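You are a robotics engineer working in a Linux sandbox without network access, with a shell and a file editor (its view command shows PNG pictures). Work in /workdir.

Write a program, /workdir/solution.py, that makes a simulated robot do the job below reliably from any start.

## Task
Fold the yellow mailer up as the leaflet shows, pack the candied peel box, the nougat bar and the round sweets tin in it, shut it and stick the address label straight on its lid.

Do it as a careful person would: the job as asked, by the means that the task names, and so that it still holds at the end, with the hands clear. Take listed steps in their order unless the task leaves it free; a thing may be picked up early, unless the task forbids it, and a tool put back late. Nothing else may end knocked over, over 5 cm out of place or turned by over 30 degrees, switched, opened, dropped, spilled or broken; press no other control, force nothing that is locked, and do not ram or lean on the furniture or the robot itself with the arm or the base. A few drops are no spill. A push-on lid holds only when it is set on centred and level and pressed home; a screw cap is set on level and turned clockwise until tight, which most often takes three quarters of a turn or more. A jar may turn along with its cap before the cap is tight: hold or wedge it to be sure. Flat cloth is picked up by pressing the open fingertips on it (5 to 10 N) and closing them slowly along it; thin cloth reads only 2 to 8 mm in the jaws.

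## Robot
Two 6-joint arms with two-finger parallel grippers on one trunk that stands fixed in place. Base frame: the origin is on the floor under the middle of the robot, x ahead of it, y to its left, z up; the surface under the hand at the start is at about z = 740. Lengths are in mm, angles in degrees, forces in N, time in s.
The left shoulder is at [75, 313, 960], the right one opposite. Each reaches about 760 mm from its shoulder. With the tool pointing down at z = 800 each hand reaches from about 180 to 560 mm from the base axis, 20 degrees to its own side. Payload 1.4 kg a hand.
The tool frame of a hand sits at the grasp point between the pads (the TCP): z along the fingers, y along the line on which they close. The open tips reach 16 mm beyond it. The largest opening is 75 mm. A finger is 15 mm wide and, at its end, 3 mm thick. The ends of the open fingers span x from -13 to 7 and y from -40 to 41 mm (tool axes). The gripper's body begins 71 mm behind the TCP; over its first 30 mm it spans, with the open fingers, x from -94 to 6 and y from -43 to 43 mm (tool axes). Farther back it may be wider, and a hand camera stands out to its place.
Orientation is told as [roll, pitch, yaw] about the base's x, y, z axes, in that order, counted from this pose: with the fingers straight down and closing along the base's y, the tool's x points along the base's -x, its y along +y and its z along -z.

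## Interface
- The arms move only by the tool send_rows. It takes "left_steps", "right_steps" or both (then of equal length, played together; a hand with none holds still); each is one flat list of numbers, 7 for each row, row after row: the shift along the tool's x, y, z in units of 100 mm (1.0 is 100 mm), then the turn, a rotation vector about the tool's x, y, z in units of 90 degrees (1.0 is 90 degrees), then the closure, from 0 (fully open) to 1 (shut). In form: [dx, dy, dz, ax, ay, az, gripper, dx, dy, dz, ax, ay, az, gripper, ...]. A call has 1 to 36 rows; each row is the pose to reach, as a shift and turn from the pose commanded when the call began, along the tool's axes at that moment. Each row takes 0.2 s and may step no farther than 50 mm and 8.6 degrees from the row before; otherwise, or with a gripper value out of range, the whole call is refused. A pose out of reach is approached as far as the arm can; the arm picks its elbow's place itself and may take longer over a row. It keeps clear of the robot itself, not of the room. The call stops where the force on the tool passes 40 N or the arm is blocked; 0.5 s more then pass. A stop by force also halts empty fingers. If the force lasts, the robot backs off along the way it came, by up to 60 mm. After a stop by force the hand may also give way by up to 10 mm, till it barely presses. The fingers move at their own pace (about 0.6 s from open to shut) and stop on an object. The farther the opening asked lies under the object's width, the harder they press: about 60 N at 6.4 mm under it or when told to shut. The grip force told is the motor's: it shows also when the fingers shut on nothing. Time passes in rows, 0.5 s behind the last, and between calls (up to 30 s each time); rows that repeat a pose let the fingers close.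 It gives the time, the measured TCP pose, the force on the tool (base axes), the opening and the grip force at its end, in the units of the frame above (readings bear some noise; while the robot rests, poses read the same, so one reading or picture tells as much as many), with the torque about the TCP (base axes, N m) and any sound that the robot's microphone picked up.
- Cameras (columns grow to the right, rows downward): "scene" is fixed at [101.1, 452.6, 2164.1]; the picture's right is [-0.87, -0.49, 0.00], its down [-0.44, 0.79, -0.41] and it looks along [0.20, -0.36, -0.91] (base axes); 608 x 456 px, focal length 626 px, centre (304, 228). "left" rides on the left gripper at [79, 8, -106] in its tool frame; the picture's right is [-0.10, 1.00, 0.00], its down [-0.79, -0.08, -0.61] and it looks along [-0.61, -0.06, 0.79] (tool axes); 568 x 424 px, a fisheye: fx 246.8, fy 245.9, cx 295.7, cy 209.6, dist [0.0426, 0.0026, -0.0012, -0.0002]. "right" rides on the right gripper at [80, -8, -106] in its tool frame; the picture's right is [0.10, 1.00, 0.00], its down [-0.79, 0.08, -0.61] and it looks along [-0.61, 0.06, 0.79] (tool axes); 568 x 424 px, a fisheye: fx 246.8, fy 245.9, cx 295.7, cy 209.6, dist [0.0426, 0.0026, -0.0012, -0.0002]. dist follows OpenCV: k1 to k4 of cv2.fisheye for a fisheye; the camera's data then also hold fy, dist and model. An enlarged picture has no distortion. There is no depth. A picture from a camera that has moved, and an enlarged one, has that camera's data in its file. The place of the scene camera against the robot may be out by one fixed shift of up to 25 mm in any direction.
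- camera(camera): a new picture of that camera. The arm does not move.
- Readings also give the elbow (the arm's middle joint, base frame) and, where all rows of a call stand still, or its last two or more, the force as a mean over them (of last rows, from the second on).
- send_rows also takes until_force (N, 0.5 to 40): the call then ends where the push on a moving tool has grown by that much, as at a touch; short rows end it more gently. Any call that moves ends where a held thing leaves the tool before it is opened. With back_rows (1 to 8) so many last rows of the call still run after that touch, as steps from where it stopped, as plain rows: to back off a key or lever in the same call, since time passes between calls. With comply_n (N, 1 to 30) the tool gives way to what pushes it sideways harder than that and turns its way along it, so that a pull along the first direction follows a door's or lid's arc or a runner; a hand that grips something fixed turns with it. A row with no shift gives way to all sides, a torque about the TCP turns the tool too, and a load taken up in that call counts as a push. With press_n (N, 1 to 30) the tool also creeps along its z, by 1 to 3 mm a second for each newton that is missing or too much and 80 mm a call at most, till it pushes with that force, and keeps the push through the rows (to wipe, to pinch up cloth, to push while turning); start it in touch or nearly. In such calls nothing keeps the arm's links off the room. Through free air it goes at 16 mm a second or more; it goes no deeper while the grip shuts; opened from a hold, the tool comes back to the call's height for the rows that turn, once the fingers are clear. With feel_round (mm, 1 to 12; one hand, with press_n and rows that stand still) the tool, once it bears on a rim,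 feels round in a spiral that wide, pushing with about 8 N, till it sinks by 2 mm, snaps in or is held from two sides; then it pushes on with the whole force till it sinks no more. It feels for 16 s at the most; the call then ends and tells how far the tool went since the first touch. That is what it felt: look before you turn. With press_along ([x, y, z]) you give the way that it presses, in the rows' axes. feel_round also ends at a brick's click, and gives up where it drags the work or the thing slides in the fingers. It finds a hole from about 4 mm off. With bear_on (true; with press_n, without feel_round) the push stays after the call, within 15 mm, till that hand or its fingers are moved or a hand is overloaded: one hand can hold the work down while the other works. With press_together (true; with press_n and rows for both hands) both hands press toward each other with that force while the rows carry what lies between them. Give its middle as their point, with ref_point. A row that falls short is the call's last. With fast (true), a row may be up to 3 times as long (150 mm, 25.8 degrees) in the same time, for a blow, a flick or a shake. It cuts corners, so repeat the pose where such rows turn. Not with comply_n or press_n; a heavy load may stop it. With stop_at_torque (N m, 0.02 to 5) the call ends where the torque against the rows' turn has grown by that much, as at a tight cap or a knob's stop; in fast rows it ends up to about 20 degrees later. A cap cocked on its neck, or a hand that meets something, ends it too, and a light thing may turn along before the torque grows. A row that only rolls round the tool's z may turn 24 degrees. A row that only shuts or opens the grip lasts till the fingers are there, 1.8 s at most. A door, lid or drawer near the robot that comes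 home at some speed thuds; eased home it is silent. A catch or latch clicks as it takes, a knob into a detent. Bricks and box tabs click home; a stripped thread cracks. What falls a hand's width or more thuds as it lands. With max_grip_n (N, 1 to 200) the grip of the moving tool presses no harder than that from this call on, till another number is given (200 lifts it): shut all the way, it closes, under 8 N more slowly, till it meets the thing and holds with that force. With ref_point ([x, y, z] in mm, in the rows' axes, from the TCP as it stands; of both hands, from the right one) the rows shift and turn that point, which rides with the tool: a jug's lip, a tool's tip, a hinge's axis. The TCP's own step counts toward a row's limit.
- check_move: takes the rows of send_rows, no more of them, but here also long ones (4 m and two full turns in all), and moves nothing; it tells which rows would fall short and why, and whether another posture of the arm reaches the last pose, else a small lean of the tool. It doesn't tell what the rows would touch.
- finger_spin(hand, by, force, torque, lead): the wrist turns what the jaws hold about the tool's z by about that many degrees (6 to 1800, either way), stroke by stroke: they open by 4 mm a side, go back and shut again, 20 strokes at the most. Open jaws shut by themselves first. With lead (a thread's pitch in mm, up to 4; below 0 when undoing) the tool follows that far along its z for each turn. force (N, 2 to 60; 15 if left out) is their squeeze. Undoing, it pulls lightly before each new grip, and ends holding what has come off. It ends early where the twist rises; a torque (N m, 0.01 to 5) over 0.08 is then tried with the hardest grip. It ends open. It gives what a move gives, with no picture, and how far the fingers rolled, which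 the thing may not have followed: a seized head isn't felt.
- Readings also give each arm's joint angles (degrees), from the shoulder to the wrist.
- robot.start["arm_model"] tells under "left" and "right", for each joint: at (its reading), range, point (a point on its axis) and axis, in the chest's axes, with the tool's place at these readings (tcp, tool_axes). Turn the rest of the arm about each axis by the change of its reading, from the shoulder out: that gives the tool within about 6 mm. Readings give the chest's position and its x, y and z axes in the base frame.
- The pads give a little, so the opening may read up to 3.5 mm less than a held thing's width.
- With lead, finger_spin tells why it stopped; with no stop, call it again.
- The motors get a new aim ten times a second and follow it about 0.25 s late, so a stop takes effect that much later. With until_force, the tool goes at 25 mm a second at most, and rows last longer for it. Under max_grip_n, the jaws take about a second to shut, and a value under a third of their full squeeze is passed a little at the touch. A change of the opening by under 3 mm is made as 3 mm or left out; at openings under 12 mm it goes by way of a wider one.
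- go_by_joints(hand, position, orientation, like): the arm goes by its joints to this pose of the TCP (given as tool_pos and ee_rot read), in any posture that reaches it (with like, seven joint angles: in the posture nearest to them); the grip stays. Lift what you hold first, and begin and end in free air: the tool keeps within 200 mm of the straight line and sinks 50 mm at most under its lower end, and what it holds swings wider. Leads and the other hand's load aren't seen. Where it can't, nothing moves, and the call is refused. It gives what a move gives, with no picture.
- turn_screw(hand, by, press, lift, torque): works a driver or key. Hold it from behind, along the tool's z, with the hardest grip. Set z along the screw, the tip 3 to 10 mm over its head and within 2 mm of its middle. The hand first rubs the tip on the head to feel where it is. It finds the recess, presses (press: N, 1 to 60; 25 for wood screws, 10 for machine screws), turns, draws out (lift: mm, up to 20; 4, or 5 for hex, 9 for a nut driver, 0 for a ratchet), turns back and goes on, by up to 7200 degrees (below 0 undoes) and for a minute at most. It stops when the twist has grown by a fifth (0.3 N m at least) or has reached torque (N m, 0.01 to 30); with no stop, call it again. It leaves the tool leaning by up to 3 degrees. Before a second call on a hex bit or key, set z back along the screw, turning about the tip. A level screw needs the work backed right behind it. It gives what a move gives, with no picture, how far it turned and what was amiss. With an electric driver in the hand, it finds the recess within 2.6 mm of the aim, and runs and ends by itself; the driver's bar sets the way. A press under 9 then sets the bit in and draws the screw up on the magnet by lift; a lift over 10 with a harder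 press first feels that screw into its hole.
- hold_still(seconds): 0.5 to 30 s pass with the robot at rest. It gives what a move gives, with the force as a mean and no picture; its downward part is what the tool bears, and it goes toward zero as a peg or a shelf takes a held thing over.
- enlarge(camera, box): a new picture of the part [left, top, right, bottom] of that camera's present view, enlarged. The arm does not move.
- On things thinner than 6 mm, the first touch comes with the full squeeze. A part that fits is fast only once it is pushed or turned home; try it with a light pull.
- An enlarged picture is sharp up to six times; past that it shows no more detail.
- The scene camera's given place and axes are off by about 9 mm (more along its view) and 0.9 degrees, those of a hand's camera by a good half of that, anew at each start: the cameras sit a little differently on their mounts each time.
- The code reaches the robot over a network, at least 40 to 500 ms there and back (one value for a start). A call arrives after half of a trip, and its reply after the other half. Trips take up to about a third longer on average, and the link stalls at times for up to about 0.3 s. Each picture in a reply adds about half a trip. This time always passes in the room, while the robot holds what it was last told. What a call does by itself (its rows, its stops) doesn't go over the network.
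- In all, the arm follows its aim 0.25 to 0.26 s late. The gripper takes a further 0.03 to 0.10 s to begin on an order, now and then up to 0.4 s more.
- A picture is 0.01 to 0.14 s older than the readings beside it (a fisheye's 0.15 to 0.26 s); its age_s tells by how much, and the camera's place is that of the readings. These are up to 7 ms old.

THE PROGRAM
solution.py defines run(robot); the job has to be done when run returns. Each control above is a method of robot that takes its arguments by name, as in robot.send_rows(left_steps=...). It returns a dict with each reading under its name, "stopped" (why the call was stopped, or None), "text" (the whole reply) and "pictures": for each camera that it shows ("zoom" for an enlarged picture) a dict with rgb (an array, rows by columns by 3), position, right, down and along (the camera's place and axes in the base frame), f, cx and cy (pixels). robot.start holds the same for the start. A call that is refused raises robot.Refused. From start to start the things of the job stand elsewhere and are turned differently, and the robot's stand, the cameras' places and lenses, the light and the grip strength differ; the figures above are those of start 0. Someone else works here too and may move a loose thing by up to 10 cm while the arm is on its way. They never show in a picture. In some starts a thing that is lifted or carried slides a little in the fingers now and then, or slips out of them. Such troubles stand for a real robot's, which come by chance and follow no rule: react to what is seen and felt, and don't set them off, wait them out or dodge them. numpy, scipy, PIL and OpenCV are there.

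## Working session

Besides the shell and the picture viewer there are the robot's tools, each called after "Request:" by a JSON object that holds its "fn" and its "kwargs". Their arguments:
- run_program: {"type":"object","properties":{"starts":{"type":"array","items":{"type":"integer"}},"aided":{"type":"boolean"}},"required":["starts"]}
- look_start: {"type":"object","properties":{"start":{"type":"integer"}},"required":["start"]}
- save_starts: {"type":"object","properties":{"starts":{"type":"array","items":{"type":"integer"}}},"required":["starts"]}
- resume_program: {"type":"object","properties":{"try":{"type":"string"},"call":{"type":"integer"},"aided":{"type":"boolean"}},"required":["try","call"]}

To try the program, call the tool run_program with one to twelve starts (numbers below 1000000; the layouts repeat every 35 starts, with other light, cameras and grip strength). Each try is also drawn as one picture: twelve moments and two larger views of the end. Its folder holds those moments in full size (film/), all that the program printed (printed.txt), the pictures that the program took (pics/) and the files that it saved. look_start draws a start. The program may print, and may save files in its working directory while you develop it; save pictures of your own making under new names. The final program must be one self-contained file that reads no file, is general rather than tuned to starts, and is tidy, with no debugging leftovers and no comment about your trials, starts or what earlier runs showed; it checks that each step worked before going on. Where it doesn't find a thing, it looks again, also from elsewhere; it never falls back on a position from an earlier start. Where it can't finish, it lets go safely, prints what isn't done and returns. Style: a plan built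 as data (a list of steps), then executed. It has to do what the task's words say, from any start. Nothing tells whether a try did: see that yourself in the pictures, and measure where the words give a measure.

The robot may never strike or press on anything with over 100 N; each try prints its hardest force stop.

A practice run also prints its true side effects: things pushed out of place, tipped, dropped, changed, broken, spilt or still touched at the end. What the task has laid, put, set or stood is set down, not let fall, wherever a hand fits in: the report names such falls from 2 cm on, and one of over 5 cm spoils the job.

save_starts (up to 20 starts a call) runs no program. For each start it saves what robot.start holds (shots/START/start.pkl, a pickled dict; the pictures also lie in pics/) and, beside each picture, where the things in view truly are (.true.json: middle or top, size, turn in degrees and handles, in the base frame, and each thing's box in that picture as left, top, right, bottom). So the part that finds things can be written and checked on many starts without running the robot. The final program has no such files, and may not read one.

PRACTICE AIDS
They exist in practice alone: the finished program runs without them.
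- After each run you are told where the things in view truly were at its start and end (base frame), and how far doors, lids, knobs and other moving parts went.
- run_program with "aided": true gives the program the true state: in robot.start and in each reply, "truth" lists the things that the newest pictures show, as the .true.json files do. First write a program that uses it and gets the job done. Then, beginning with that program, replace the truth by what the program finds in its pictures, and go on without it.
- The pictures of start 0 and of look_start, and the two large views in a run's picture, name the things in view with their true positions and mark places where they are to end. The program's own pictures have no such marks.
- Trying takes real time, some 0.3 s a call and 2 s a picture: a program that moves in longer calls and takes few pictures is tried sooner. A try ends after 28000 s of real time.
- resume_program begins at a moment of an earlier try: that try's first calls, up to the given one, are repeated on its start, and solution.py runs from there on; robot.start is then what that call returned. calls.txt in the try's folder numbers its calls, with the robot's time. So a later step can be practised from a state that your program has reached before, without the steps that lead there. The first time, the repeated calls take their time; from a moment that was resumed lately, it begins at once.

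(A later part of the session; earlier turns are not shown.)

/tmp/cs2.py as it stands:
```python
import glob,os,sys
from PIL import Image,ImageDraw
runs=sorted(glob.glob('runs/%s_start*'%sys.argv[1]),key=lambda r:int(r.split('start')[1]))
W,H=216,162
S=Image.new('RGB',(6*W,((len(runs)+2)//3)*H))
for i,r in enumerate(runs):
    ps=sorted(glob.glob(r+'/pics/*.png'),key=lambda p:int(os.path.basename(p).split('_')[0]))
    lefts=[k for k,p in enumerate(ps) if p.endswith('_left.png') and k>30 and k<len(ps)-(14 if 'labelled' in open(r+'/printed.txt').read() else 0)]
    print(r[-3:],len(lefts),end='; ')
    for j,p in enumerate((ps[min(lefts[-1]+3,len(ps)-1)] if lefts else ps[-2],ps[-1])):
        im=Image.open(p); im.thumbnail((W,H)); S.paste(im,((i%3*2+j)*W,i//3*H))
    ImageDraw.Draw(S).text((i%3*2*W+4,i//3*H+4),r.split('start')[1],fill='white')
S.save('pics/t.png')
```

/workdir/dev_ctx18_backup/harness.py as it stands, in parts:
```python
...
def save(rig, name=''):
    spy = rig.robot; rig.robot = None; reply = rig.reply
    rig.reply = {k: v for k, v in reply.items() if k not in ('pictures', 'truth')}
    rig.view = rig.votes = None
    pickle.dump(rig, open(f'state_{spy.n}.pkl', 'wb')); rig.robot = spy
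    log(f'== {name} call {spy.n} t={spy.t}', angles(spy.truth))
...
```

```bash
cd /workdir && awk '$1>=428 && $1<=471' runs/103_start265/calls.txt | awk '{printf "%s:%.1f:%s  ",$1,$2-p,substr($4,1,4); p=$2}'; echo; echo; awk '$1>=404 && $1<=442' runs/103_start272/calls.txt | awk '{printf "%s:%.1f:%s  ",$1,$2-p,substr($4,1,4); p=$2}'; echo; cmp solution.py runs/103_start265/solution.py && echo same; python3 - <<'E'
import glob,os
from PIL import Image,ImageDraw
runs=sorted(glob.glob('runs/103_start*'))
W,H=380,285
S=Image.new('RGB',(4*W,3*H))
for i,r in enumerate(runs):
    p=sorted(glob.glob(r+'/pics/*.png'),key=lambda p:int(os.path.basename(p).split('_')[0]))[-1]
    im=Image.open(p); w,h=im.size; im=im.crop((int(w*.16),int(h*.14),int(w*.84),int(h*.88))).resize((W,H)); S.paste(im,(i%4*W,i//4*H))
    ImageDraw.Draw(S).text((i%4*W+4,i//4*H+4),r[-3:],fill='white')
S.save('pics/t.png')
E
```

```text
428:858.7:send  429:1.0:send  430:1.2:send  431:1.1:hold  432:0.1:came  433:2.4:send  434:1.6:send  435:3.8:send  436:2.0:send  437:4.4:send  438:0.1:enla  439:3.4:send  440:1.0:send  441:2.0:send  442:1.8:send  443:0.8:send  444:1.8:send  445:1.6:send  446:3.2:send  447:1.1:send  448:3.6:send  449:0.1:enla  450:0.2:enla  451:1.0:enla  452:5.0:send  453:1.5:send  454:2.2:send  455:1.0:send  456:3.6:send  457:4.2:send  458:2.0:send  459:1.0:send  460:1.0:send  461:1.1:send  462:2.4:send  463:1.4:send  464:1.4:send  465:1.4:send  466:1.8:send  467:6.6:hold  468:1.6:send  469:2.0:send  470:3.6:send  471:0.1:enla  

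404:845.7:send  405:2.1:send  406:2.1:send  407:0.2:enla  408:3.4:send  409:1.0:send  410:1.1:send  411:1.0:send  412:2.1:send  413:1.9:send  414:0.9:send  415:1.6:send  416:1.7:send  417:3.2:send  418:1.1:send  419:3.9:send  420:0.1:enla  421:0.4:enla  422:0.9:enla  423:4.8:send  424:1.5:send  425:2.3:send  426:1.0:send  427:1.1:send  428:3.5:send  429:4.3:send  430:2.1:send  431:1.0:send  432:1.1:send  433:1.9:send  434:1.4:send  435:1.5:send  436:1.5:send  437:1.8:send  438:6.7:hold  439:1.6:send  440:2.1:send  441:3.6:send  442:0.2:enla  
same
```

View /workdir/pics/t.png

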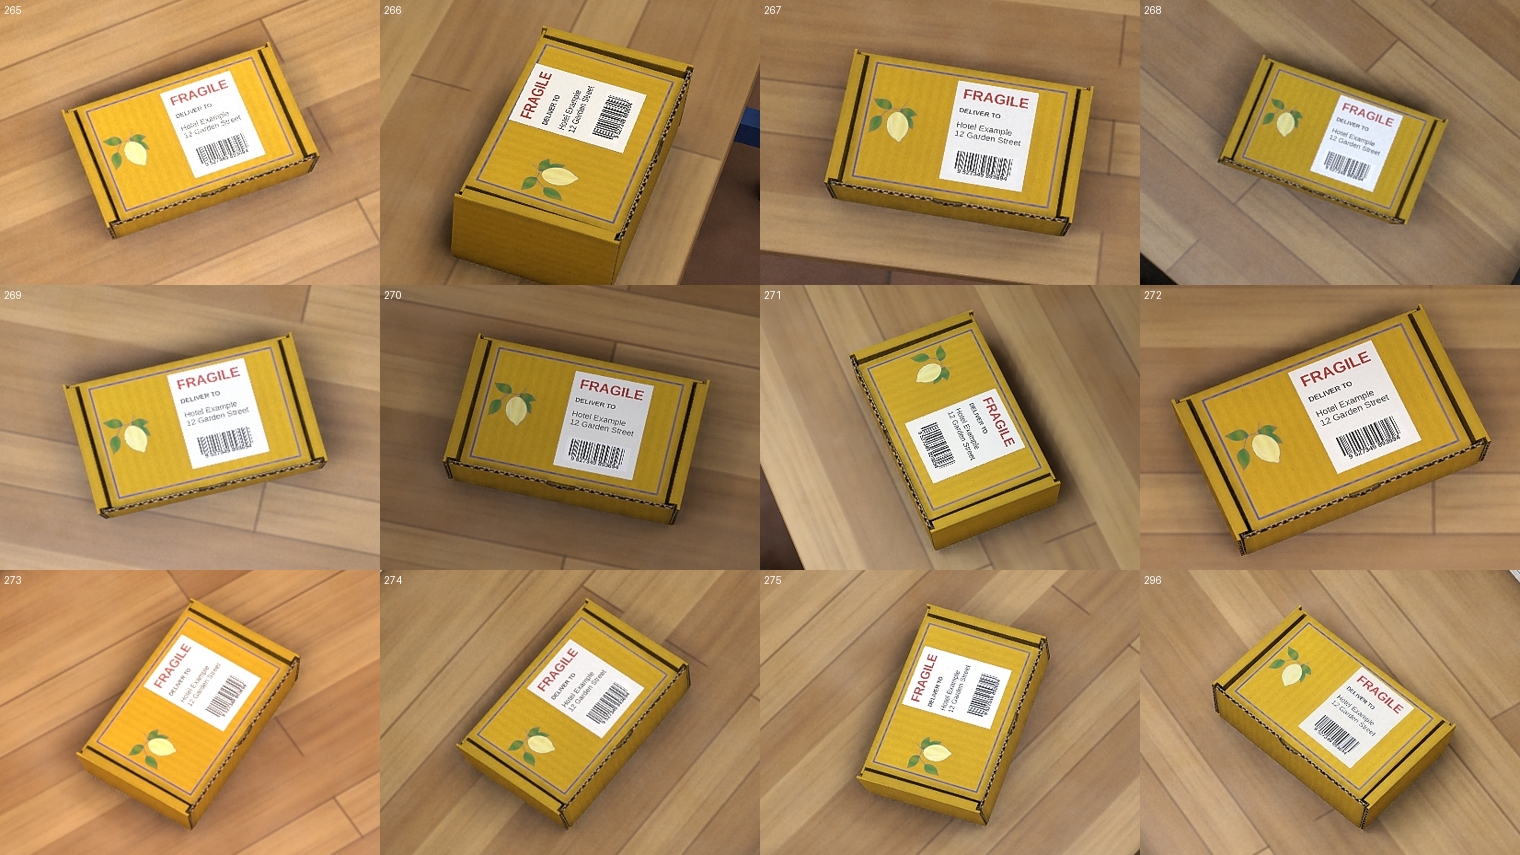

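```bash
cd /workdir && awk '$1>=408 && $1<=438' runs/103_start265/calls.txt | awk '{printf "%s:%.1f:%s  ",$1,$2-p,substr($4,1,4); p=$2}'; echo; echo; awk '$1>=378 && $1<=407' runs/103_start272/calls.txt | awk '{printf "%s:%.1f:%s  ",$1,$2-p,substr($4,1,4); p=$2}'
```

```text
408:822.1:came  409:1.9:send  410:1.0:send  411:1.0:send  412:1.0:send  413:1.1:hold  414:0.1:came  415:2.3:send  416:1.7:send  417:3.8:send  418:2.7:send  419:1.0:send  420:4.8:send  421:0.1:enla  422:4.9:enla  423:3.6:send  424:1.4:send  425:1.1:hold  426:0.1:came  427:2.0:send  428:1.0:send  429:1.0:send  430:1.2:send  431:1.1:hold  432:0.1:came  433:2.4:send  434:1.6:send  435:3.8:send  436:2.0:send  437:4.4:send  438:0.1:enla  

378:794.7:enla  379:4.0:send  380:1.4:send  381:1.2:hold  382:0.1:came  383:2.0:send  384:1.1:hold  385:0.2:came  386:2.4:send  387:1.7:send  388:3.8:send  389:2.8:send  390:1.1:send  391:4.1:send  392:0.2:enla  393:5.1:enla  394:4.5:send  395:1.4:send  396:1.2:hold  397:0.1:came  398:2.2:send  399:1.1:send  400:1.1:hold  401:0.2:came  402:2.5:send  403:1.7:send  404:3.8:send  405:2.1:send  406:2.1:send  407:0.2:enla  
```

Request:
{"fn": "run_program", "kwargs": {"starts": [276,277,278,279,280,281,282,283,284,285,286,287]}}

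```text
start 276: the program ran to its end; ended at 1350 s after 578 calls; force stops 0; side effects: none; picture: runs/104_start276/film.png
truly, at the start (base frame, mm): yellow mailer middle [372.0, 105.0, 741.0], turned -73.0 degrees; candied peel box middle [358.0, 527.0, 757.0], turned 151.0 degrees; yellow mailer inside top [376.0, 107.0, 743.0], turned -73.0 degrees; nougat bar middle [325.0, 454.0, 757.0], turned 158.0 degrees; round sweets tin middle [391.0, 600.0, 757.0], turned 155.0 degrees; address label middle [438.0, -205.0, 815.0], turned -123.0 degrees; label feeder middle [474.0, -228.0, 777.0], turned -123.0 degrees; order board middle [358.0, 527.0, 744.0], turned 155.0 degrees; yellow mailer right inner wall middle [432.0, -90.0, 741.0], turned to 0.0 degrees (shut 90.0, open 0.0); yellow mailer right wall top middle [421.0, -52.0, 741.0], turned to 0.0 degrees (shut 90.0, open 0.0); yellow mailer right front ear middle [319.0, -25.0, 741.0], turned to -0.0 degrees (shut 90.0, open 0.0); yellow mailer left inner wall middle [312.0, 300.0, 741.0], turned to 0.0 degrees (shut 90.0, open 0.0); yellow mailer right outer wall middle [409.0, -14.0, 741.0], turned to -0.0 degrees (shut 90.0, open 0.0); blue t-shirt middle [691.0, -251.0, 776.0], its own corners (two of the hem, then the upper outer ends) [[612.0, -255.0, 745.0], [684.0, -247.0, 745.0], [740.0, -349.0, 745.0], [636.0, -174.0, 745.0]], the middle of its top edge [775.0, -274.0, 749.0], 20% lying open; t-shirt basket middle [688.0, -260.0, 775.0], turned -90.0 degrees; yellow mailer left wall top middle [324.0, 263.0, 741.0], turned to 0.0 degrees (shut 90.0, open 0.0)
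truly, at the end (base frame, mm): yellow mailer middle [400.0, 18.0, 741.0], turned -93.0 degrees; address label middle [403.0, -4.0, 814.0], turned -93.0 degrees; order board middle [358.0, 527.0, 744.0], turned 156.0 degrees; label feeder middle [474.0, -228.0, 777.0], turned -123.0 degrees; yellow mailer left wall top middle [405.0, 103.0, 815.0], turned to 89.0 degrees (shut 90.0, open 0.0); yellow mailer left front ear middle [374.0, 105.0, 777.0], turned to 89.5 degrees (shut 90.0, open 0.0); yellow mailer left outer wall middle [405.0, 107.0, 778.0], turned to 89.6 degrees (shut 90.0, open 0.0); yellow mailer left inner wall middle [404.0, 99.0, 779.0], turned to 90.4 degrees (shut 90.0, open 0.0); yellow mailer left lid wing middle [406.0, 95.0, 785.0], turned to 89.2 degrees (shut 90.0, open 0.0)
truly, parts that move: yellow mailer right inner wall turns from 90 (shut) to 0 (open) degrees: 0 at the start, 0 to 136.1 on the way, 90.2 at the end; yellow mailer right wall top turns from 90 (shut) to 0 (open) degrees: 0 at the start, -0.4 to 89.6 on the way, 89.3 at the end; yellow mailer right front ear turns from 90 (shut) to 0 (open) degrees: -0 at the start, -4.8 to 162.7 on the way, 89.6 at the end; yellow mailer left inner wall turns from 90 (shut) to 0 (open) degrees: 0 at the start, 0 to 125.7 on the way, 90.4 at the end; yellow mailer right outer wall turns from 90 (shut) to 0 (open) degrees: -0 at the start, -0 to 90.4 on the way, 89.6 at the end; yellow mailer left wall top turns from 90 (shut) to 0 (open) degrees: 0 at the start, -0.3 to 90.4 on the way, 89 at the end; yellow mailer left outer wall turns from 90 (shut) to 0 (open) degrees: -0 at the start, -0 to 90.3 on the way, 89.6 at the end; yellow mailer left front ear turns from 90 (shut) to 0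 (open) degrees: -0 at the start, -4.8 to 172 on the way, 89.5 at the end
The mailer is folded, packed, shut and labelled.

start 277: the program ran to its end; ended at 1205 s after 564 calls; force stops 0; side effects: none; picture: runs/104_start277/film.png
truly, at the start (base frame, mm): yellow mailer middle [369.0, -50.0, 741.0], turned -71.0 degrees; candied peel box middle [373.0, 372.0, 757.0], turned 21.0 degrees; yellow mailer inside top [372.0, -48.0, 743.0], turned -71.0 degrees; nougat bar middle [340.0, 445.0, 757.0], turned 28.0 degrees; round sweets tin middle [406.0, 299.0, 757.0], turned 25.0 degrees; address label middle [401.0, -418.0, 815.0], turned -62.0 degrees; order board middle [373.0, 372.0, 744.0], turned 25.0 degrees; yellow mailer front wall middle [283.0, -78.0, 741.0], turned to 0.0 degrees (shut 90.0, open 0.0); yellow mailer left front ear middle [250.0, 25.0, 741.0], turned to -0.0 degrees (shut 90.0, open 0.0); yellow mailer left inner wall middle [304.0, 144.0, 741.0], turned to 0.0 degrees (shut 90.0, open 0.0); yellow mailer left outer wall middle [329.0, 69.0, 741.0], turned to -0.0 degrees (shut 90.0, open 0.0); yellow mailer left wall top middle [316.0, 107.0, 741.0], turned to 0.0 degrees (shut 90.0, open 0.0); yellow mailer left back ear middle [418.0, 82.0, 741.0], turned to 0.0 degrees (shut 90.0, open 0.0); yellow mailer right front ear middle [319.0, -181.0, 741.0], turned to -0.0 degrees (shut 90.0, open 0.0); yellow mailer left lid wing middle [505.0, 106.0, 741.0], turned to 0.0 degrees (shut 90.0, open 0.0); yellow mailer back wall middle [455.0, -21.0, 741.0], turned to -0.0 degrees (shut 90.0, open 0.0)
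truly, at the end (base frame, mm): yellow mailer middle [412.0, 4.0, 741.0], turned -67.0 degrees; nougat bar middle [403.0, 2.0, 768.0], turned -68.0 degrees; address label middle [420.0, -13.0, 814.0], turned -67.0 degrees; order board middle [374.0, 372.0, 744.0], turned 25.0 degrees; label feeder middle [439.0, -398.0, 777.0], turned -62.0 degrees; yellow mailer left wall top middle [379.0, 82.0, 815.0], turned to 88.0 degrees (shut 90.0, open 0.0)
truly, parts that move: yellow mailer front wall turns from 90 (shut) to 0 (open) degrees: 0 at the start, 0 to 139.2 on the way, 89.3 at the end; yellow mailer left front ear turns from 90 (shut) to 0 (open) degrees: -0 at the start, -6.2 to 166.7 on the way, 89.7 at the end; yellow mailer left inner wall turns from 90 (shut) to 0 (open) degrees: 0 at the start, 0 to 126.9 on the way, 91.4 at the end; yellow mailer left outer wall turns from 90 (shut) to 0 (open) degrees: -0 at the start, -0 to 90.7 on the way, 89.6 at the end; yellow mailer left wall top turns from 90 (shut) to 0 (open) degrees: 0 at the start, -0.9 to 90.1 on the way, 88 at the end; yellow mailer left back ear turns from 90 (shut) to 0 (open) degrees: 0 at the start, -6.7 to 149.4 on the way, 89.5 at the end; yellow mailer right front ear turns from 90 (shut) to 0 (open) degrees: -0 at the start, -6.2 to 162.8 on the way, 89.6 at the end; yellow mailer left lid wing turns from 90 (shut) to 0 (open) degrees: 0 at the start, 0 to 152.8 on the way, 90 at the end
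The mailer is folded, packed, shut and labelled.

start 278: the program ran to its end; ended at 1168 s after 584 calls; force stops 0; side effects: none; picture: runs/104_start278/film.png
truly, at the start (base frame, mm): yellow mailer middle [436.0, -112.0, 741.0], turned -74.0 degrees; candied peel box middle [426.0, 273.0, 757.0], turned -105.0 degrees; yellow mailer inside top [439.0, -111.0, 743.0], turned -74.0 degrees; nougat bar middle [504.0, 258.0, 757.0], turned -98.0 degrees; round sweets tin middle [347.0, 288.0, 757.0], turned -101.0 degrees; address label middle [395.0, -483.0, 815.0], turned -83.0 degrees; label feeder middle [437.0, -478.0, 777.0], turned -83.0 degrees; order board middle [426.0, 273.0, 744.0], turned -101.0 degrees; yellow mailer right front ear middle [380.0, -241.0, 741.0], turned to -0.0 degrees (shut 90.0, open 0.0); yellow mailer right inner wall middle [492.0, -308.0, 741.0], turned to 0.0 degrees (shut 90.0, open 0.0); yellow mailer right wall top middle [481.0, -270.0, 741.0], turned to 0.0 degrees (shut 90.0, open 0.0); yellow mailer right outer wall middle [470.0, -232.0, 741.0], turned to -0.0 degrees (shut 90.0, open 0.0); yellow mailer front wall middle [349.0, -137.0, 741.0], turned to 0.0 degrees (shut 90.0, open 0.0)
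truly, at the end (base frame, mm): yellow mailer middle [407.0, 13.0, 741.0], turned -64.0 degrees; nougat bar middle [401.0, 5.0, 768.0], turned -65.0 degrees; address label middle [420.0, -6.0, 814.0], turned -64.0 degrees; label feeder middle [437.0, -478.0, 777.0], turned -83.0 degrees; order board middle [426.0, 273.0, 744.0], turned -101.0 degrees; yellow mailer left wall top middle [369.0, 89.0, 815.0], turned to 88.4 degrees (shut 90.0, open 0.0); yellow mailer left outer wall middle [368.0, 92.0, 778.0], turned to 89.6 degrees (shut 90.0, open 0.0)
truly, parts that move: yellow mailer right front ear turns from 90 (shut) to 0 (open) degrees: -0 at the start, -3.5 to 163.2 on the way, 89.5 at the end; yellow mailer right inner wall turns from 90 (shut) to 0 (open) degrees: 0 at the start, 0 to 132.1 on the way, 89.7 at the end; yellow mailer right wall top turns from 90 (shut) to 0 (open) degrees: 0 at the start, -0.5 to 90.1 on the way, 89.7 at the end; yellow mailer right outer wall turns from 90 (shut) to 0 (open) degrees: -0 at the start, -0.1 to 90.4 on the way, 89.6 at the end; yellow mailer front wall turns from 90 (shut) to 0 (open) degrees: 0 at the start, 0 to 137.4 on the way, 89.3 at the end; yellow mailer left front ear turns from 90 (shut) to 0 (open) degrees: -0 at the start, -3.5 to 162.8 on the way, 89.5 at the end; yellow mailer left outer wall turns from 90 (shut) to 0 (open) degrees: -0 at the start, -0 to 91.9 on the way, 89.6 at the end; yellow mailer left wall top turns from 90 (shut) to 0 (open) degrees: 0 at the start, -0.8 to 90.3 on the way, 88.4 at the end
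The mailer is folded, packed, shut and labelled.

start 279: the program ran to its end; ended at 1215 s after 605 calls; force stops 0; side effects: none; picture: runs/104_start279/film.png
truly, at the start (base frame, mm): yellow mailer middle [439.0, 94.0, 741.0], turned -117.0 degrees; candied peel box middle [436.0, 445.0, 757.0], turned 85.0 degrees; yellow mailer inside top [443.0, 92.0, 743.0], turned -117.0 degrees; nougat bar middle [356.0, 447.0, 757.0], turned 92.0 degrees; round sweets tin middle [516.0, 443.0, 757.0], turned 89.0 degrees; address label middle [465.0, -307.0, 815.0], turned -91.0 degrees; label feeder middle [508.0, -307.0, 777.0], turned -91.0 degrees; order board middle [436.0, 445.0, 744.0], turned 89.0 degrees; yellow mailer right inner wall middle [346.0, -87.0, 741.0], turned to 0.0 degrees (shut 90.0, open 0.0); yellow mailer right wall top middle [364.0, -53.0, 741.0], turned to 0.0 degrees (shut 90.0, open 0.0); yellow mailer right outer wall middle [382.0, -17.0, 741.0], turned to -0.0 degrees (shut 90.0, open 0.0); yellow mailer right back ear middle [469.0, -44.0, 741.0], turned to 0.0 degrees (shut 90.0, open 0.0); yellow mailer right lid wing middle [551.0, -80.0, 741.0], turned to 0.0 degrees (shut 90.0, open 0.0)
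truly, at the end (base frame, mm): yellow mailer middle [398.0, 16.0, 741.0], turned -89.0 degrees; address label middle [400.0, -5.0, 814.0], turned -90.0 degrees; order board middle [437.0, 445.0, 744.0], turned 89.0 degrees; label feeder middle [508.0, -307.0, 777.0], turned -91.0 degrees; yellow mailer left wall top middle [397.0, 101.0, 815.0], turned to 88.7 degrees (shut 90.0, open 0.0); yellow mailer left front ear middle [367.0, 100.0, 777.0], turned to 89.5 degrees (shut 90.0, open 0.0); yellow mailer left outer wall middle [397.0, 104.0, 778.0], turned to 89.6 degrees (shut 90.0, open 0.0); yellow mailer right wall top middle [399.0, -70.0, 815.0], turned to 89.7 degrees (shut 90.0, open 0.0)
truly, parts that move: yellow mailer right inner wall turns from 90 (shut) to 0 (open) degrees: 0 at the start, 0 to 133.5 on the way, 89.7 at the end; yellow mailer right wall top turns from 90 (shut) to 0 (open) degrees: 0 at the start, -0.6 to 89.9 on the way, 89.7 at the end; yellow mailer right outer wall turns from 90 (shut) to 0 (open) degrees: -0 at the start, -0 to 90.4 on the way, 89.6 at the end; yellow mailer right back ear turns from 90 (shut) to 0 (open) degrees: 0 at the start, -6.7 to 165.9 on the way, 89.5 at the end; yellow mailer right lid wing turns from 90 (shut) to 0 (open) degrees: 0 at the start, 0 to 156 on the way, 91.8 at the end; yellow mailer left front ear turns from 90 (shut) to 0 (open) degrees: -0 at the start, -5.5 to 172 on the way, 89.5 at the end; yellow mailer front wall turns from 90 (shut) to 0 (open) degrees: 0 at the start, 0 to 138.8 on the way, 89.3 at the end; yellow mailer left inner wall turns from 90 (shut) to 0 (open) degrees: 0 at the start, 0 to 124.5 on the way, 90.7 at the end
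The mailer is folded, packed, shut and labelled.

start 280: the program ran to its end; ended at 1297 s after 574 calls; force stops 0; side effects: none; picture: runs/104_start280/film.png
truly, at the start (base frame, mm): yellow mailer middle [423.0, -43.0, 741.0], turned -100.0 degrees; candied peel box middle [534.0, 341.0, 757.0], turned -175.0 degrees; yellow mailer inside top [427.0, -44.0, 743.0], turned -100.0 degrees; nougat bar middle [547.0, 262.0, 757.0], turned -168.0 degrees; round sweets tin middle [522.0, 420.0, 757.0], turned -171.0 degrees; address label middle [373.0, -462.0, 815.0], turned -88.0 degrees; yellow mailer right front ear middle [316.0, -135.0, 741.0], turned to -0.0 degrees (shut 90.0, open 0.0); yellow mailer front wall middle [334.0, -27.0, 741.0], turned to 0.0 degrees (shut 90.0, open 0.0); yellow mailer right outer wall middle [400.0, -166.0, 741.0], turned to -0.0 degrees (shut 90.0, open 0.0); yellow mailer right wall top middle [393.0, -206.0, 741.0], turned to 0.0 degrees (shut 90.0, open 0.0); yellow mailer left front ear middle [355.0, 80.0, 741.0], turned to -0.0 degrees (shut 90.0, open 0.0); yellow mailer right inner wall middle [386.0, -244.0, 741.0], turned to 0.0 degrees (shut 90.0, open 0.0); yellow mailer right back ear middle [491.0, -167.0, 741.0], turned to 0.0 degrees (shut 90.0, open 0.0); yellow mailer back wall middle [512.0, -60.0, 741.0], turned to -0.0 degrees (shut 90.0, open 0.0); yellow mailer left outer wall middle [445.0, 79.0, 741.0], turned to -0.0 degrees (shut 90.0, open 0.0); yellow mailer left wall top middle [453.0, 119.0, 741.0], turned to 0.0 degrees (shut 90.0, open 0.0)
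truly, at the end (base frame, mm): nougat bar middle [415.0, 24.0, 768.0], turned 115.0 degrees; address label middle [438.0, 5.0, 814.0], turned -64.0 degrees; label feeder middle [416.0, -460.0, 777.0], turned -88.0 degrees; order board middle [535.0, 341.0, 744.0], turned -171.0 degrees; yellow mailer left wall top middle [390.0, 100.0, 815.0], turned to 89.1 degrees (shut 90.0, open 0.0); yellow mailer left outer wall middle [388.0, 103.0, 778.0], turned to 89.6 degrees (shut 90.0, open 0.0); yellow mailer left inner wall middle [391.0, 96.0, 779.0], turned to 90.3 degrees (shut 90.0, open 0.0); yellow mailer left lid wing middle [395.0, 94.0, 785.0], turned to 89.2 degrees (shut 90.0, open 0.0)
truly, parts that move: yellow mailer right front ear turns from 90 (shut) to 0 (open) degrees: -0 at the start, -4.2 to 162.8 on the way, 89.7 at the end; yellow mailer front wall turns from 90 (shut) to 0 (open) degrees: 0 at the start, 0 to 137.9 on the way, 89.3 at the end; yellow mailer right outer wall turns from 90 (shut) to 0 (open) degrees: -0 at the start, -0 to 90.4 on the way, 89.6 at the end; yellow mailer right wall top turns from 90 (shut) to 0 (open) degrees: 0 at the start, -0.3 to 88.7 on the way, 88.1 at the end; yellow mailer left front ear turns from 90 (shut) to 0 (open) degrees: -0 at the start, -4.2 to 158.4 on the way, 89.5 at the end; yellow mailer right inner wall turns from 90 (shut) to 0 (open) degrees: 0 at the start, 0 to 132.6 on the way, 91.6 at the end; yellow mailer right back ear turns from 90 (shut) to 0 (open) degrees: 0 at the start, -6.8 to 160.1 on the way, 89.5 at the end; yellow mailer back wall turns from 90 (shut) to 0 (open) degrees: -0 at the start, -0 to 139.6 on the way, 91 at the end
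The mailer is folded, packed, shut and labelled.

start 281: the program ran to its end; ended at 1137 s after 549 calls; force stops 0; side effects: none; picture: runs/104_start281/film.png
truly, at the start (base frame, mm): yellow mailer middle [364.0, -58.0, 741.0], turned -70.0 degrees; candied peel box middle [401.0, 362.0, 757.0], turned -128.0 degrees; yellow mailer inside top [368.0, -56.0, 743.0], turned -70.0 degrees; nougat bar middle [467.0, 317.0, 757.0], turned -121.0 degrees; round sweets tin middle [334.0, 407.0, 757.0], turned -124.0 degrees; address label middle [409.0, -397.0, 815.0], turned -105.0 degrees; yellow mailer front wall middle [279.0, -88.0, 741.0], turned to 0.0 degrees (shut 90.0, open 0.0); yellow mailer left inner wall middle [295.0, 134.0, 741.0], turned to 0.0 degrees (shut 90.0, open 0.0); yellow mailer right front ear middle [317.0, -190.0, 741.0], turned to -0.0 degrees (shut 90.0, open 0.0); yellow mailer right outer wall middle [407.0, -175.0, 741.0], turned to -0.0 degrees (shut 90.0, open 0.0); yellow mailer left wall top middle [308.0, 97.0, 741.0], turned to 0.0 degrees (shut 90.0, open 0.0); yellow mailer left front ear middle [243.0, 15.0, 741.0], turned to -0.0 degrees (shut 90.0, open 0.0); yellow mailer left outer wall middle [322.0, 60.0, 741.0], turned to -0.0 degrees (shut 90.0, open 0.0); yellow mailer back wall middle [449.0, -27.0, 741.0], turned to -0.0 degrees (shut 90.0, open 0.0); yellow mailer right wall top middle [420.0, -213.0, 741.0], turned to 0.0 degrees (shut 90.0, open 0.0); yellow mailer left back ear middle [411.0, 75.0, 741.0], turned to 0.0 degrees (shut 90.0, open 0.0)
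truly, at the end (base frame, mm): yellow mailer middle [398.0, 21.0, 741.0], turned -89.0 degrees; nougat bar middle [386.0, 32.0, 768.0], turned 90.0 degrees; address label middle [399.0, 6.0, 814.0], turned -89.0 degrees; label feeder middle [451.0, -408.0, 777.0], turned -105.0 degrees; order board middle [401.0, 362.0, 744.0], turned -124.0 degrees; yellow mailer left wall top middle [396.0, 107.0, 815.0], turned to 89.6 degrees (shut 90.0, open 0.0); yellow mailer left front ear middle [366.0, 106.0, 777.0], turned to 89.5 degrees (shut 90.0, open 0.0); yellow mailer left outer wall middle [396.0, 110.0, 778.0], turned to 89.6 degrees (shut 90.0, open 0.0)
truly, parts that move: yellow mailer front wall turns from 90 (shut) to 0 (open) degrees: 0 at the start, 0 to 138.9 on the way, 89.3 at the end; yellow mailer left inner wall turns from 90 (shut) to 0 (open) degrees: 0 at the start, 0 to 125.9 on the way, 89.8 at the end; yellow mailer right front ear turns from 90 (shut) to 0 (open) degrees: -0 at the start, -5.8 to 162.6 on the way, 89.6 at the end; yellow mailer right outer wall turns from 90 (shut) to 0 (open) degrees: -0 at the start, -0 to 90.4 on the way, 89.6 at the end; yellow mailer left wall top turns from 90 (shut) to 0 (open) degrees: 0 at the start, -0.4 to 92.3 on the way, 89.6 at the end; yellow mailer left front ear turns from 90 (shut) to 0 (open) degrees: -0 at the start, -5.8 to 163.2 on the way, 89.5 at the end; yellow mailer left outer wall turns from 90 (shut) to 0 (open) degrees: -0 at the start, -0 to 90.5 on the way, 89.6 at the end; yellow mailer back wall turns from 90 (shut) to 0 (open) degrees: -0 at the start, -0 to 138.4 on the way, 91 at the end
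The mailer is folded, packed, shut and labelled.

start 282: the program ran to its end; ended at 1125 s after 581 calls; force stops 0; side effects: none; picture: runs/104_start282/film.png
truly, at the start (base frame, mm): yellow mailer middle [426.0, -100.0, 741.0], turned -74.0 degrees; candied peel box middle [516.0, 342.0, 757.0], turned -22.0 degrees; yellow mailer inside top [430.0, -99.0, 743.0], turned -74.0 degrees; nougat bar middle [540.0, 418.0, 757.0], turned -15.0 degrees; round sweets tin middle [492.0, 266.0, 757.0], turned -18.0 degrees; address label middle [364.0, -429.0, 815.0], turned -81.0 degrees; yellow mailer left front ear middle [310.0, -20.0, 741.0], turned to -0.0 degrees (shut 90.0, open 0.0); yellow mailer front wall middle [339.0, -125.0, 741.0], turned to 0.0 degrees (shut 90.0, open 0.0); yellow mailer left outer wall middle [391.0, 20.0, 741.0], turned to -0.0 degrees (shut 90.0, open 0.0); yellow mailer left wall top middle [380.0, 58.0, 741.0], turned to 0.0 degrees (shut 90.0, open 0.0); yellow mailer right front ear middle [370.0, -230.0, 741.0], turned to -0.0 degrees (shut 90.0, open 0.0); yellow mailer left inner wall middle [370.0, 96.0, 741.0], turned to 0.0 degrees (shut 90.0, open 0.0); yellow mailer left back ear middle [481.0, 29.0, 741.0], turned to 0.0 degrees (shut 90.0, open 0.0); yellow mailer back wall middle [513.0, -75.0, 741.0], turned to -0.0 degrees (shut 90.0, open 0.0); yellow mailer right outer wall middle [460.0, -220.0, 741.0], turned to -0.0 degrees (shut 90.0, open 0.0); yellow mailer right wall top middle [471.0, -259.0, 741.0], turned to 0.0 degrees (shut 90.0, open 0.0)
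truly, at the end (base frame, mm): yellow mailer middle [403.0, 3.0, 741.0], turned -67.0 degrees; nougat bar middle [396.0, 7.0, 768.0], turned -68.0 degrees; address label middle [410.0, -15.0, 814.0], turned -67.0 degrees; label feeder middle [406.0, -423.0, 777.0], turned -81.0 degrees; order board middle [516.0, 342.0, 744.0], turned -18.0 degrees; yellow mailer left wall top middle [370.0, 81.0, 815.0], turned to 89.9 degrees (shut 90.0, open 0.0)
truly, parts that move: yellow mailer left front ear turns from 90 (shut) to 0 (open) degrees: -0 at the start, -5.8 to 164.8 on the way, 89.7 at the end; yellow mailer front wall turns from 90 (shut) to 0 (open) degrees: 0 at the start, 0 to 138.9 on the way, 89.3 at the end; yellow mailer left outer wall turns from 90 (shut) to 0 (open) degrees: -0 at the start, -0 to 91.2 on the way, 89.6 at the end; yellow mailer left wall top turns from 90 (shut) to 0 (open) degrees: 0 at the start, -0.7 to 91.8 on the way, 89.9 at the end; yellow mailer right front ear turns from 90 (shut) to 0 (open) degrees: -0 at the start, -5.8 to 163.3 on the way, 89.6 at the end; yellow mailer left inner wall turns from 90 (shut) to 0 (open) degrees: 0 at the start, 0 to 126.4 on the way, 89.5 at the end; yellow mailer left back ear turns from 90 (shut) to 0 (open) degrees: 0 at the start, -6.5 to 148.9 on the way, 89.5 at the end; yellow mailer back wall turns from 90 (shut) to 0 (open) degrees: -0 at the start, -0.1 to 139.1 on the way, 91 at the end
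The mailer is folded, packed, shut and labelled.

start 283: the program ran to its end; ended at 1231 s after 605 calls; force stops 0; side effects: none; picture: runs/104_start283/film.png
truly, at the start (base frame, mm): yellow mailer middle [444.0, -46.0, 741.0], turned -58.0 degrees; candied peel box middle [415.0, 360.0, 757.0], turned 104.0 degrees; yellow mailer inside top [448.0, -44.0, 743.0], turned -58.0 degrees; nougat bar middle [339.0, 335.0, 757.0], turned 111.0 degrees; round sweets tin middle [491.0, 385.0, 757.0], turned 108.0 degrees; address label middle [468.0, -386.0, 815.0], turned -90.0 degrees; yellow mailer front wall middle [368.0, -94.0, 741.0], turned to 0.0 degrees (shut 90.0, open 0.0); yellow mailer left front ear middle [311.0, -1.0, 741.0], turned to -0.0 degrees (shut 90.0, open 0.0); yellow mailer right front ear middle [427.0, -186.0, 741.0], turned to -0.0 degrees (shut 90.0, open 0.0); yellow mailer left outer wall middle [378.0, 60.0, 741.0], turned to -0.0 degrees (shut 90.0, open 0.0); yellow mailer left inner wall middle [335.0, 126.0, 741.0], turned to 0.0 degrees (shut 90.0, open 0.0); yellow mailer left wall top middle [356.0, 93.0, 741.0], turned to 0.0 degrees (shut 90.0, open 0.0); order board middle [415.0, 360.0, 744.0], turned 108.0 degrees; yellow mailer right outer wall middle [511.0, -152.0, 741.0], turned to -0.0 degrees (shut 90.0, open 0.0); yellow mailer back wall middle [521.0, 2.0, 741.0], turned to -0.0 degrees (shut 90.0, open 0.0); yellow mailer right wall top middle [532.0, -185.0, 741.0], turned to 0.0 degrees (shut 90.0, open 0.0)
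truly, at the end (base frame, mm): yellow mailer middle [414.0, 6.0, 741.0], turned -92.0 degrees; nougat bar middle [417.0, 2.0, 768.0], turned 88.0 degrees; address label middle [419.0, -14.0, 814.0], turned -92.0 degrees; order board middle [415.0, 360.0, 744.0], turned 108.0 degrees; label feeder middle [511.0, -387.0, 777.0], turned -90.0 degrees; yellow mailer left wall top middle [417.0, 91.0, 815.0], turned to 90.1 degrees (shut 90.0, open 0.0); yellow mailer left front ear middle [387.0, 92.0, 777.0], turned to 89.5 degrees (shut 90.0, open 0.0)
truly, parts that move: yellow mailer front wall turns from 90 (shut) to 0 (open) degrees: 0 at the start, 0 to 140.7 on the way, 89.3 at the end; yellow mailer left front ear turns from 90 (shut) to 0 (open) degrees: -0 at the start, -8.7 to 167.7 on the way, 89.5 at the end; yellow mailer right front ear turns from 90 (shut) to 0 (open) degrees: -0 at the start, -8.7 to 162.6 on the way, 89.5 at the end; yellow mailer left outer wall turns from 90 (shut) to 0 (open) degrees: -0 at the start, -0 to 90.7 on the way, 89.6 at the end; yellow mailer left inner wall turns from 90 (shut) to 0 (open) degrees: 0 at the start, 0 to 124.4 on the way, 89.3 at the end; yellow mailer left wall top turns from 90 (shut) to 0 (open) degrees: 0 at the start, -0.7 to 92.3 on the way, 90.1 at the end; yellow mailer right outer wall turns from 90 (shut) to 0 (open) degrees: -0 at the start, -0.1 to 90.4 on the way, 89.6 at the end; yellow mailer back wall turns from 90 (shut) to 0 (open) degrees: -0 at the start, -1.4 to 139.4 on the way, 91 at the end
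The mailer is folded, packed, shut and labelled.

start 284: the program ran to its end; ended at 1183 s after 567 calls; force stops 1, the hardest at 40 N; side effects: none; picture: runs/104_start284/film.png
truly, at the start (base frame, mm): yellow mailer middle [312.0, 138.0, 741.0], turned -106.0 degrees; candied peel box middle [298.0, 523.0, 757.0], turned -96.0 degrees; yellow mailer inside top [316.0, 137.0, 743.0], turned -106.0 degrees; nougat bar middle [378.0, 520.0, 757.0], turned -89.0 degrees; round sweets tin middle [218.0, 526.0, 757.0], turned -92.0 degrees; address label middle [332.0, -235.0, 815.0], turned -85.0 degrees; yellow mailer right outer wall middle [278.0, 18.0, 741.0], turned to -0.0 degrees (shut 90.0, open 0.0); yellow mailer right wall top middle [267.0, -20.0, 741.0], turned to 0.0 degrees (shut 90.0, open 0.0); yellow mailer right front ear middle [197.0, 58.0, 741.0], turned to -0.0 degrees (shut 90.0, open 0.0); yellow mailer right inner wall middle [256.0, -58.0, 741.0], turned to 0.0 degrees (shut 90.0, open 0.0); yellow mailer left inner wall middle [368.0, 335.0, 741.0], turned to 0.0 degrees (shut 90.0, open 0.0); yellow mailer right back ear middle [368.0, 9.0, 741.0], turned to 0.0 degrees (shut 90.0, open 0.0); yellow mailer left wall top middle [358.0, 297.0, 741.0], turned to 0.0 degrees (shut 90.0, open 0.0); yellow mailer left front ear middle [257.0, 268.0, 741.0], turned to -0.0 degrees (shut 90.0, open 0.0); yellow mailer left outer wall middle [347.0, 259.0, 741.0], turned to -0.0 degrees (shut 90.0, open 0.0); yellow mailer front wall middle [226.0, 163.0, 741.0], turned to 0.0 degrees (shut 90.0, open 0.0)
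truly, at the end (base frame, mm): yellow mailer middle [396.0, 11.0, 741.0], turned -90.0 degrees; nougat bar middle [387.0, 16.0, 768.0], turned 90.0 degrees; address label middle [403.0, -7.0, 814.0], turned -90.0 degrees; order board middle [298.0, 523.0, 744.0], turned -92.0 degrees; label feeder middle [375.0, -231.0, 777.0], turned -85.0 degrees; yellow mailer left wall top middle [396.0, 96.0, 815.0], turned to 87.5 degrees (shut 90.0, open 0.0); yellow mailer left front ear middle [365.0, 96.0, 777.0], turned to 89.5 degrees (shut 90.0, open 0.0); yellow mailer left outer wall middle [396.0, 100.0, 778.0], turned to 89.6 degrees (shut 90.0, open 0.0); lemon-print tea towel middle [630.0, 428.0, 763.0], its own corners [[583.0, 540.0, 741.0], [635.0, 480.0, 741.0], [747.0, 387.0, 741.0], [560.0, 473.0, 741.0]], 19% lying open
truly, parts that move: yellow mailer right outer wall turns from 90 (shut) to 0 (open) degrees: -0 at the start, -0 to 90.4 on the way, 89.6 at the end; yellow mailer right wall top turns from 90 (shut) to 0 (open) degrees: 0 at the start, -0.3 to 90.3 on the way, 89.4 at the end; yellow mailer right front ear turns from 90 (shut) to 0 (open) degrees: -0 at the start, -4 to 164.5 on the way, 89.6 at the end; yellow mailer right inner wall turns from 90 (shut) to 0 (open) degrees: 0 at the start, 0 to 133.8 on the way, 90.1 at the end; yellow mailer left inner wall turns from 90 (shut) to 0 (open) degrees: 0 at the start, 0 to 125.4 on the way, 92 at the end; yellow mailer right back ear turns from 90 (shut) to 0 (open) degrees: 0 at the start, -8 to 158.4 on the way, 89.5 at the end; yellow mailer left wall top turns from 90 (shut) to 0 (open) degrees: 0 at the start, -0.3 to 89 on the way, 87.5 at the end; yellow mailer left front ear turns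 from 90 (shut) to 0 (open) degrees: -0 at the start, -4 to 172 on the way, 89.5 at the end
The mailer is folded, packed, shut and labelled.

start 285: the program ran to its end; ended at 1510 s after 682 calls; force stops 0; side effects: none; picture: runs/104_start285/film.png
truly, at the start (base frame, mm): yellow mailer middle [391.0, 70.0, 741.0], turned -109.0 degrees; candied peel box middle [471.0, 428.0, 757.0], turned -23.0 degrees; yellow mailer inside top [395.0, 68.0, 743.0], turned -109.0 degrees; nougat bar middle [496.0, 504.0, 757.0], turned -16.0 degrees; round sweets tin middle [446.0, 352.0, 757.0], turned -19.0 degrees; address label middle [383.0, -334.0, 815.0], turned -84.0 degrees; label feeder middle [425.0, -330.0, 777.0], turned -84.0 degrees; yellow mailer right inner wall middle [323.0, -123.0, 741.0], turned to 0.0 degrees (shut 90.0, open 0.0); order board middle [471.0, 428.0, 744.0], turned -19.0 degrees; yellow mailer right wall top middle [336.0, -86.0, 741.0], turned to 0.0 degrees (shut 90.0, open 0.0); yellow mailer right outer wall middle [349.0, -48.0, 741.0], turned to -0.0 degrees (shut 90.0, open 0.0); yellow mailer right back ear middle [439.0, -63.0, 741.0], turned to 0.0 degrees (shut 90.0, open 0.0); yellow mailer right lid wing middle [525.0, -88.0, 741.0], turned to 0.0 degrees (shut 90.0, open 0.0); yellow mailer right front ear middle [271.0, -3.0, 741.0], turned to -0.0 degrees (shut 90.0, open 0.0)
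truly, at the end (base frame, mm): yellow mailer middle [407.0, 10.0, 741.0], turned -67.0 degrees; yellow mailer inside top [411.0, 12.0, 743.0], turned -67.0 degrees; nougat bar middle [398.0, 9.0, 768.0], turned -67.0 degrees; address label middle [418.0, -8.0, 814.0], turned -66.0 degrees; label feeder middle [425.0, -330.0, 777.0], turned -84.0 degrees; order board middle [471.0, 428.0, 744.0], turned -19.0 degrees; yellow mailer left wall top middle [373.0, 88.0, 815.0], turned to 88.9 degrees (shut 90.0, open 0.0); yellow mailer left outer wall middle [372.0, 91.0, 778.0], turned to 89.6 degrees (shut 90.0, open 0.0)
truly, parts that move: yellow mailer right inner wall turns from 90 (shut) to 0 (open) degrees: 0 at the start, 0 to 132.7 on the way, 86.5 at the end; yellow mailer right wall top turns from 90 (shut) to 0 (open) degrees: 0 at the start, -0.5 to 94.1 on the way, 93 at the end; yellow mailer right outer wall turns from 90 (shut) to 0 (open) degrees: -0 at the start, -0.1 to 90.4 on the way, 89.6 at the end; yellow mailer right back ear turns from 90 (shut) to 0 (open) degrees: 0 at the start, -5.4 to 157.2 on the way, 89.5 at the end; yellow mailer right lid wing turns from 90 (shut) to 0 (open) degrees: 0 at the start, 0 to 155.8 on the way, 92 at the end; yellow mailer right front ear turns from 90 (shut) to 0 (open) degrees: -0 at the start, -6.6 to 163.1 on the way, 89.6 at the end; yellow mailer left front ear turns from 90 (shut) to 0 (open) degrees: -0 at the start, -6.6 to 163.7 on the way, 89.6 at the end; yellow mailer left inner wall turns from 90 (shut) to 0 (open) degrees: 0 at the start, 0 to 124.4 on the way, 90.5 at the end
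The mailer is folded, packed, shut and labelled.

start 286: the program ran to its end; ended at 1310 s after 593 calls; force stops 0; side effects: none; picture: runs/104_start286/film.png
truly, at the start (base frame, mm): yellow mailer middle [356.0, 56.0, 741.0], turned -71.0 degrees; candied peel box middle [445.0, 373.0, 757.0], turned 95.0 degrees; yellow mailer inside top [360.0, 57.0, 743.0], turned -71.0 degrees; nougat bar middle [366.0, 359.0, 757.0], turned 102.0 degrees; round sweets tin middle [524.0, 386.0, 757.0], turned 99.0 degrees; address label middle [416.0, -367.0, 815.0], turned -83.0 degrees; yellow mailer right front ear middle [307.0, -76.0, 741.0], turned to -0.0 degrees (shut 90.0, open 0.0); yellow mailer front wall middle [271.0, 27.0, 741.0], turned to -0.0 degrees (shut 90.0, open 0.0); yellow mailer right outer wall middle [396.0, -63.0, 741.0], turned to -0.0 degrees (shut 90.0, open 0.0); yellow mailer right wall top middle [409.0, -100.0, 741.0], turned to 0.0 degrees (shut 90.0, open 0.0); yellow mailer left front ear middle [237.0, 131.0, 741.0], turned to -0.0 degrees (shut 90.0, open 0.0); yellow mailer right inner wall middle [421.0, -137.0, 741.0], turned to 0.0 degrees (shut 90.0, open 0.0); yellow mailer right back ear middle [475.0, -19.0, 741.0], turned to -0.0 degrees (shut 90.0, open 0.0); yellow mailer back wall middle [442.0, 85.0, 741.0], turned to -0.0 degrees (shut 90.0, open 0.0); yellow mailer left outer wall middle [316.0, 174.0, 741.0], turned to -0.0 degrees (shut 90.0, open 0.0); yellow mailer left wall top middle [303.0, 212.0, 741.0], turned to 0.0 degrees (shut 90.0, open 0.0)
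truly, at the end (base frame, mm): yellow mailer middle [422.0, 9.0, 741.0], turned -66.0 degrees; nougat bar middle [411.0, 20.0, 768.0], turned 114.0 degrees; address label middle [430.0, -8.0, 814.0], turned -66.0 degrees; label feeder middle [459.0, -362.0, 777.0], turned -83.0 degrees; order board middle [469.0, 365.0, 744.0], turned 109.0 degrees; yellow mailer left wall top middle [388.0, 87.0, 815.0], turned to 89.0 degrees (shut 90.0, open 0.0)
truly, parts that move: yellow mailer right front ear turns from 90 (shut) to 0 (open) degrees: -0 at the start, -2.6 to 163.2 on the way, 89.6 at the end; yellow mailer front wall turns from 90 (shut) to 0 (open) degrees: -0 at the start, -0 to 136.6 on the way, 89.3 at the end; yellow mailer right outer wall turns from 90 (shut) to 0 (open) degrees: -0 at the start, -0 to 90.4 on the way, 89.6 at the end; yellow mailer right wall top turns from 90 (shut) to 0 (open) degrees: 0 at the start, -0.6 to 89.6 on the way, 89.1 at the end; yellow mailer left front ear turns from 90 (shut) to 0 (open) degrees: -0 at the start, -2.6 to 165.9 on the way, 89.8 at the end; yellow mailer right inner wall turns from 90 (shut) to 0 (open) degrees: 0 at the start, 0 to 133.8 on the way, 90.3 at the end; yellow mailer right back ear turns from 90 (shut) to 0 (open) degrees: -0 at the start, -8.6 to 155.6 on the way, 89.5 at the end; yellow mailer back wall turns from 90 (shut) to 0 (open) degrees: -0 at the start, -0 to 140.4 on the way, 91 at the end
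The mailer is folded, packed, shut and labelled.

start 287: the program ran to its end; ended at 1158 s after 588 calls; force stops 0; side effects: none; picture: runs/104_start287/film.png
truly, at the start (base frame, mm): yellow mailer middle [415.0, -40.0, 741.0], turned -110.0 degrees; candied peel box middle [424.0, 333.0, 757.0], turned -99.0 degrees; yellow mailer inside top [419.0, -41.0, 743.0], turned -110.0 degrees; nougat bar middle [504.0, 326.0, 757.0], turned -92.0 degrees; round sweets tin middle [344.0, 341.0, 757.0], turned -95.0 degrees; address label middle [446.0, -431.0, 815.0], turned -78.0 degrees; order board middle [424.0, 333.0, 744.0], turned -95.0 degrees; yellow mailer right front ear middle [294.0, -111.0, 741.0], turned to -0.0 degrees (shut 90.0, open 0.0); yellow mailer front wall middle [331.0, -9.0, 741.0], turned to 0.0 degrees (shut 90.0, open 0.0); yellow mailer left front ear middle [369.0, 93.0, 741.0], turned to -0.0 degrees (shut 90.0, open 0.0); yellow mailer left inner wall middle [485.0, 152.0, 741.0], turned to 0.0 degrees (shut 90.0, open 0.0); yellow mailer left wall top middle [472.0, 115.0, 741.0], turned to 0.0 degrees (shut 90.0, open 0.0); yellow mailer right outer wall middle [372.0, -157.0, 741.0], turned to -0.0 degrees (shut 90.0, open 0.0); yellow mailer right wall top middle [359.0, -194.0, 741.0], turned to 0.0 degrees (shut 90.0, open 0.0); yellow mailer left outer wall middle [458.0, 78.0, 741.0], turned to -0.0 degrees (shut 90.0, open 0.0); yellow mailer right inner wall middle [345.0, -231.0, 741.0], turned to 0.0 degrees (shut 90.0, open 0.0)
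truly, at the end (base frame, mm): nougat bar middle [398.0, 15.0, 768.0], turned 113.0 degrees; address label middle [422.0, -9.0, 814.0], turned -70.0 degrees; order board middle [424.0, 333.0, 744.0], turned -95.0 degrees; label feeder middle [488.0, -422.0, 777.0], turned -78.0 degrees; yellow mailer left wall top middle [380.0, 89.0, 815.0], turned to 89.9 degrees (shut 90.0, open 0.0); yellow mailer left outer wall middle [378.0, 92.0, 778.0], turned to 89.6 degrees (shut 90.0, open 0.0)
truly, parts that move: yellow mailer right front ear turns from 90 (shut) to 0 (open) degrees: -0 at the start, -5.9 to 162.8 on the way, 89.7 at the end; yellow mailer front wall turns from 90 (shut) to 0 (open) degrees: 0 at the start, 0 to 139 on the way, 89.3 at the end; yellow mailer left front ear turns from 90 (shut) to 0 (open) degrees: -0 at the start, -5.9 to 169.1 on the way, 89.8 at the end; yellow mailer left inner wall turns from 90 (shut) to 0 (open) degrees: 0 at the start, 0 to 124.5 on the way, 89.6 at the end; yellow mailer left wall top turns from 90 (shut) to 0 (open) degrees: 0 at the start, -0.6 to 91.6 on the way, 89.9 at the end; yellow mailer right outer wall turns from 90 (shut) to 0 (open) degrees: -0 at the start, -0.1 to 90.4 on the way, 89.6 at the end; yellow mailer right wall top turns from 90 (shut) to 0 (open) degrees: 0 at the start, -0.4 to 90.1 on the way, 89.3 at the end; yellow mailer left outer wall turns from 90 (shut) to 0 (open) degrees: -0 at the start, -0 to 90.8 on the way, 89.6 at the end
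The mailer is folded, packed, shut and labelled.
```

```bash
cd /workdir && python3 /tmp/cs2.py 104
```

```text
276 6; 277 6; 278 6; 279 6; 280 6; 281 6; 282 8; 283 6; 284 6; 285 6; 286 6; 287 6; 
```

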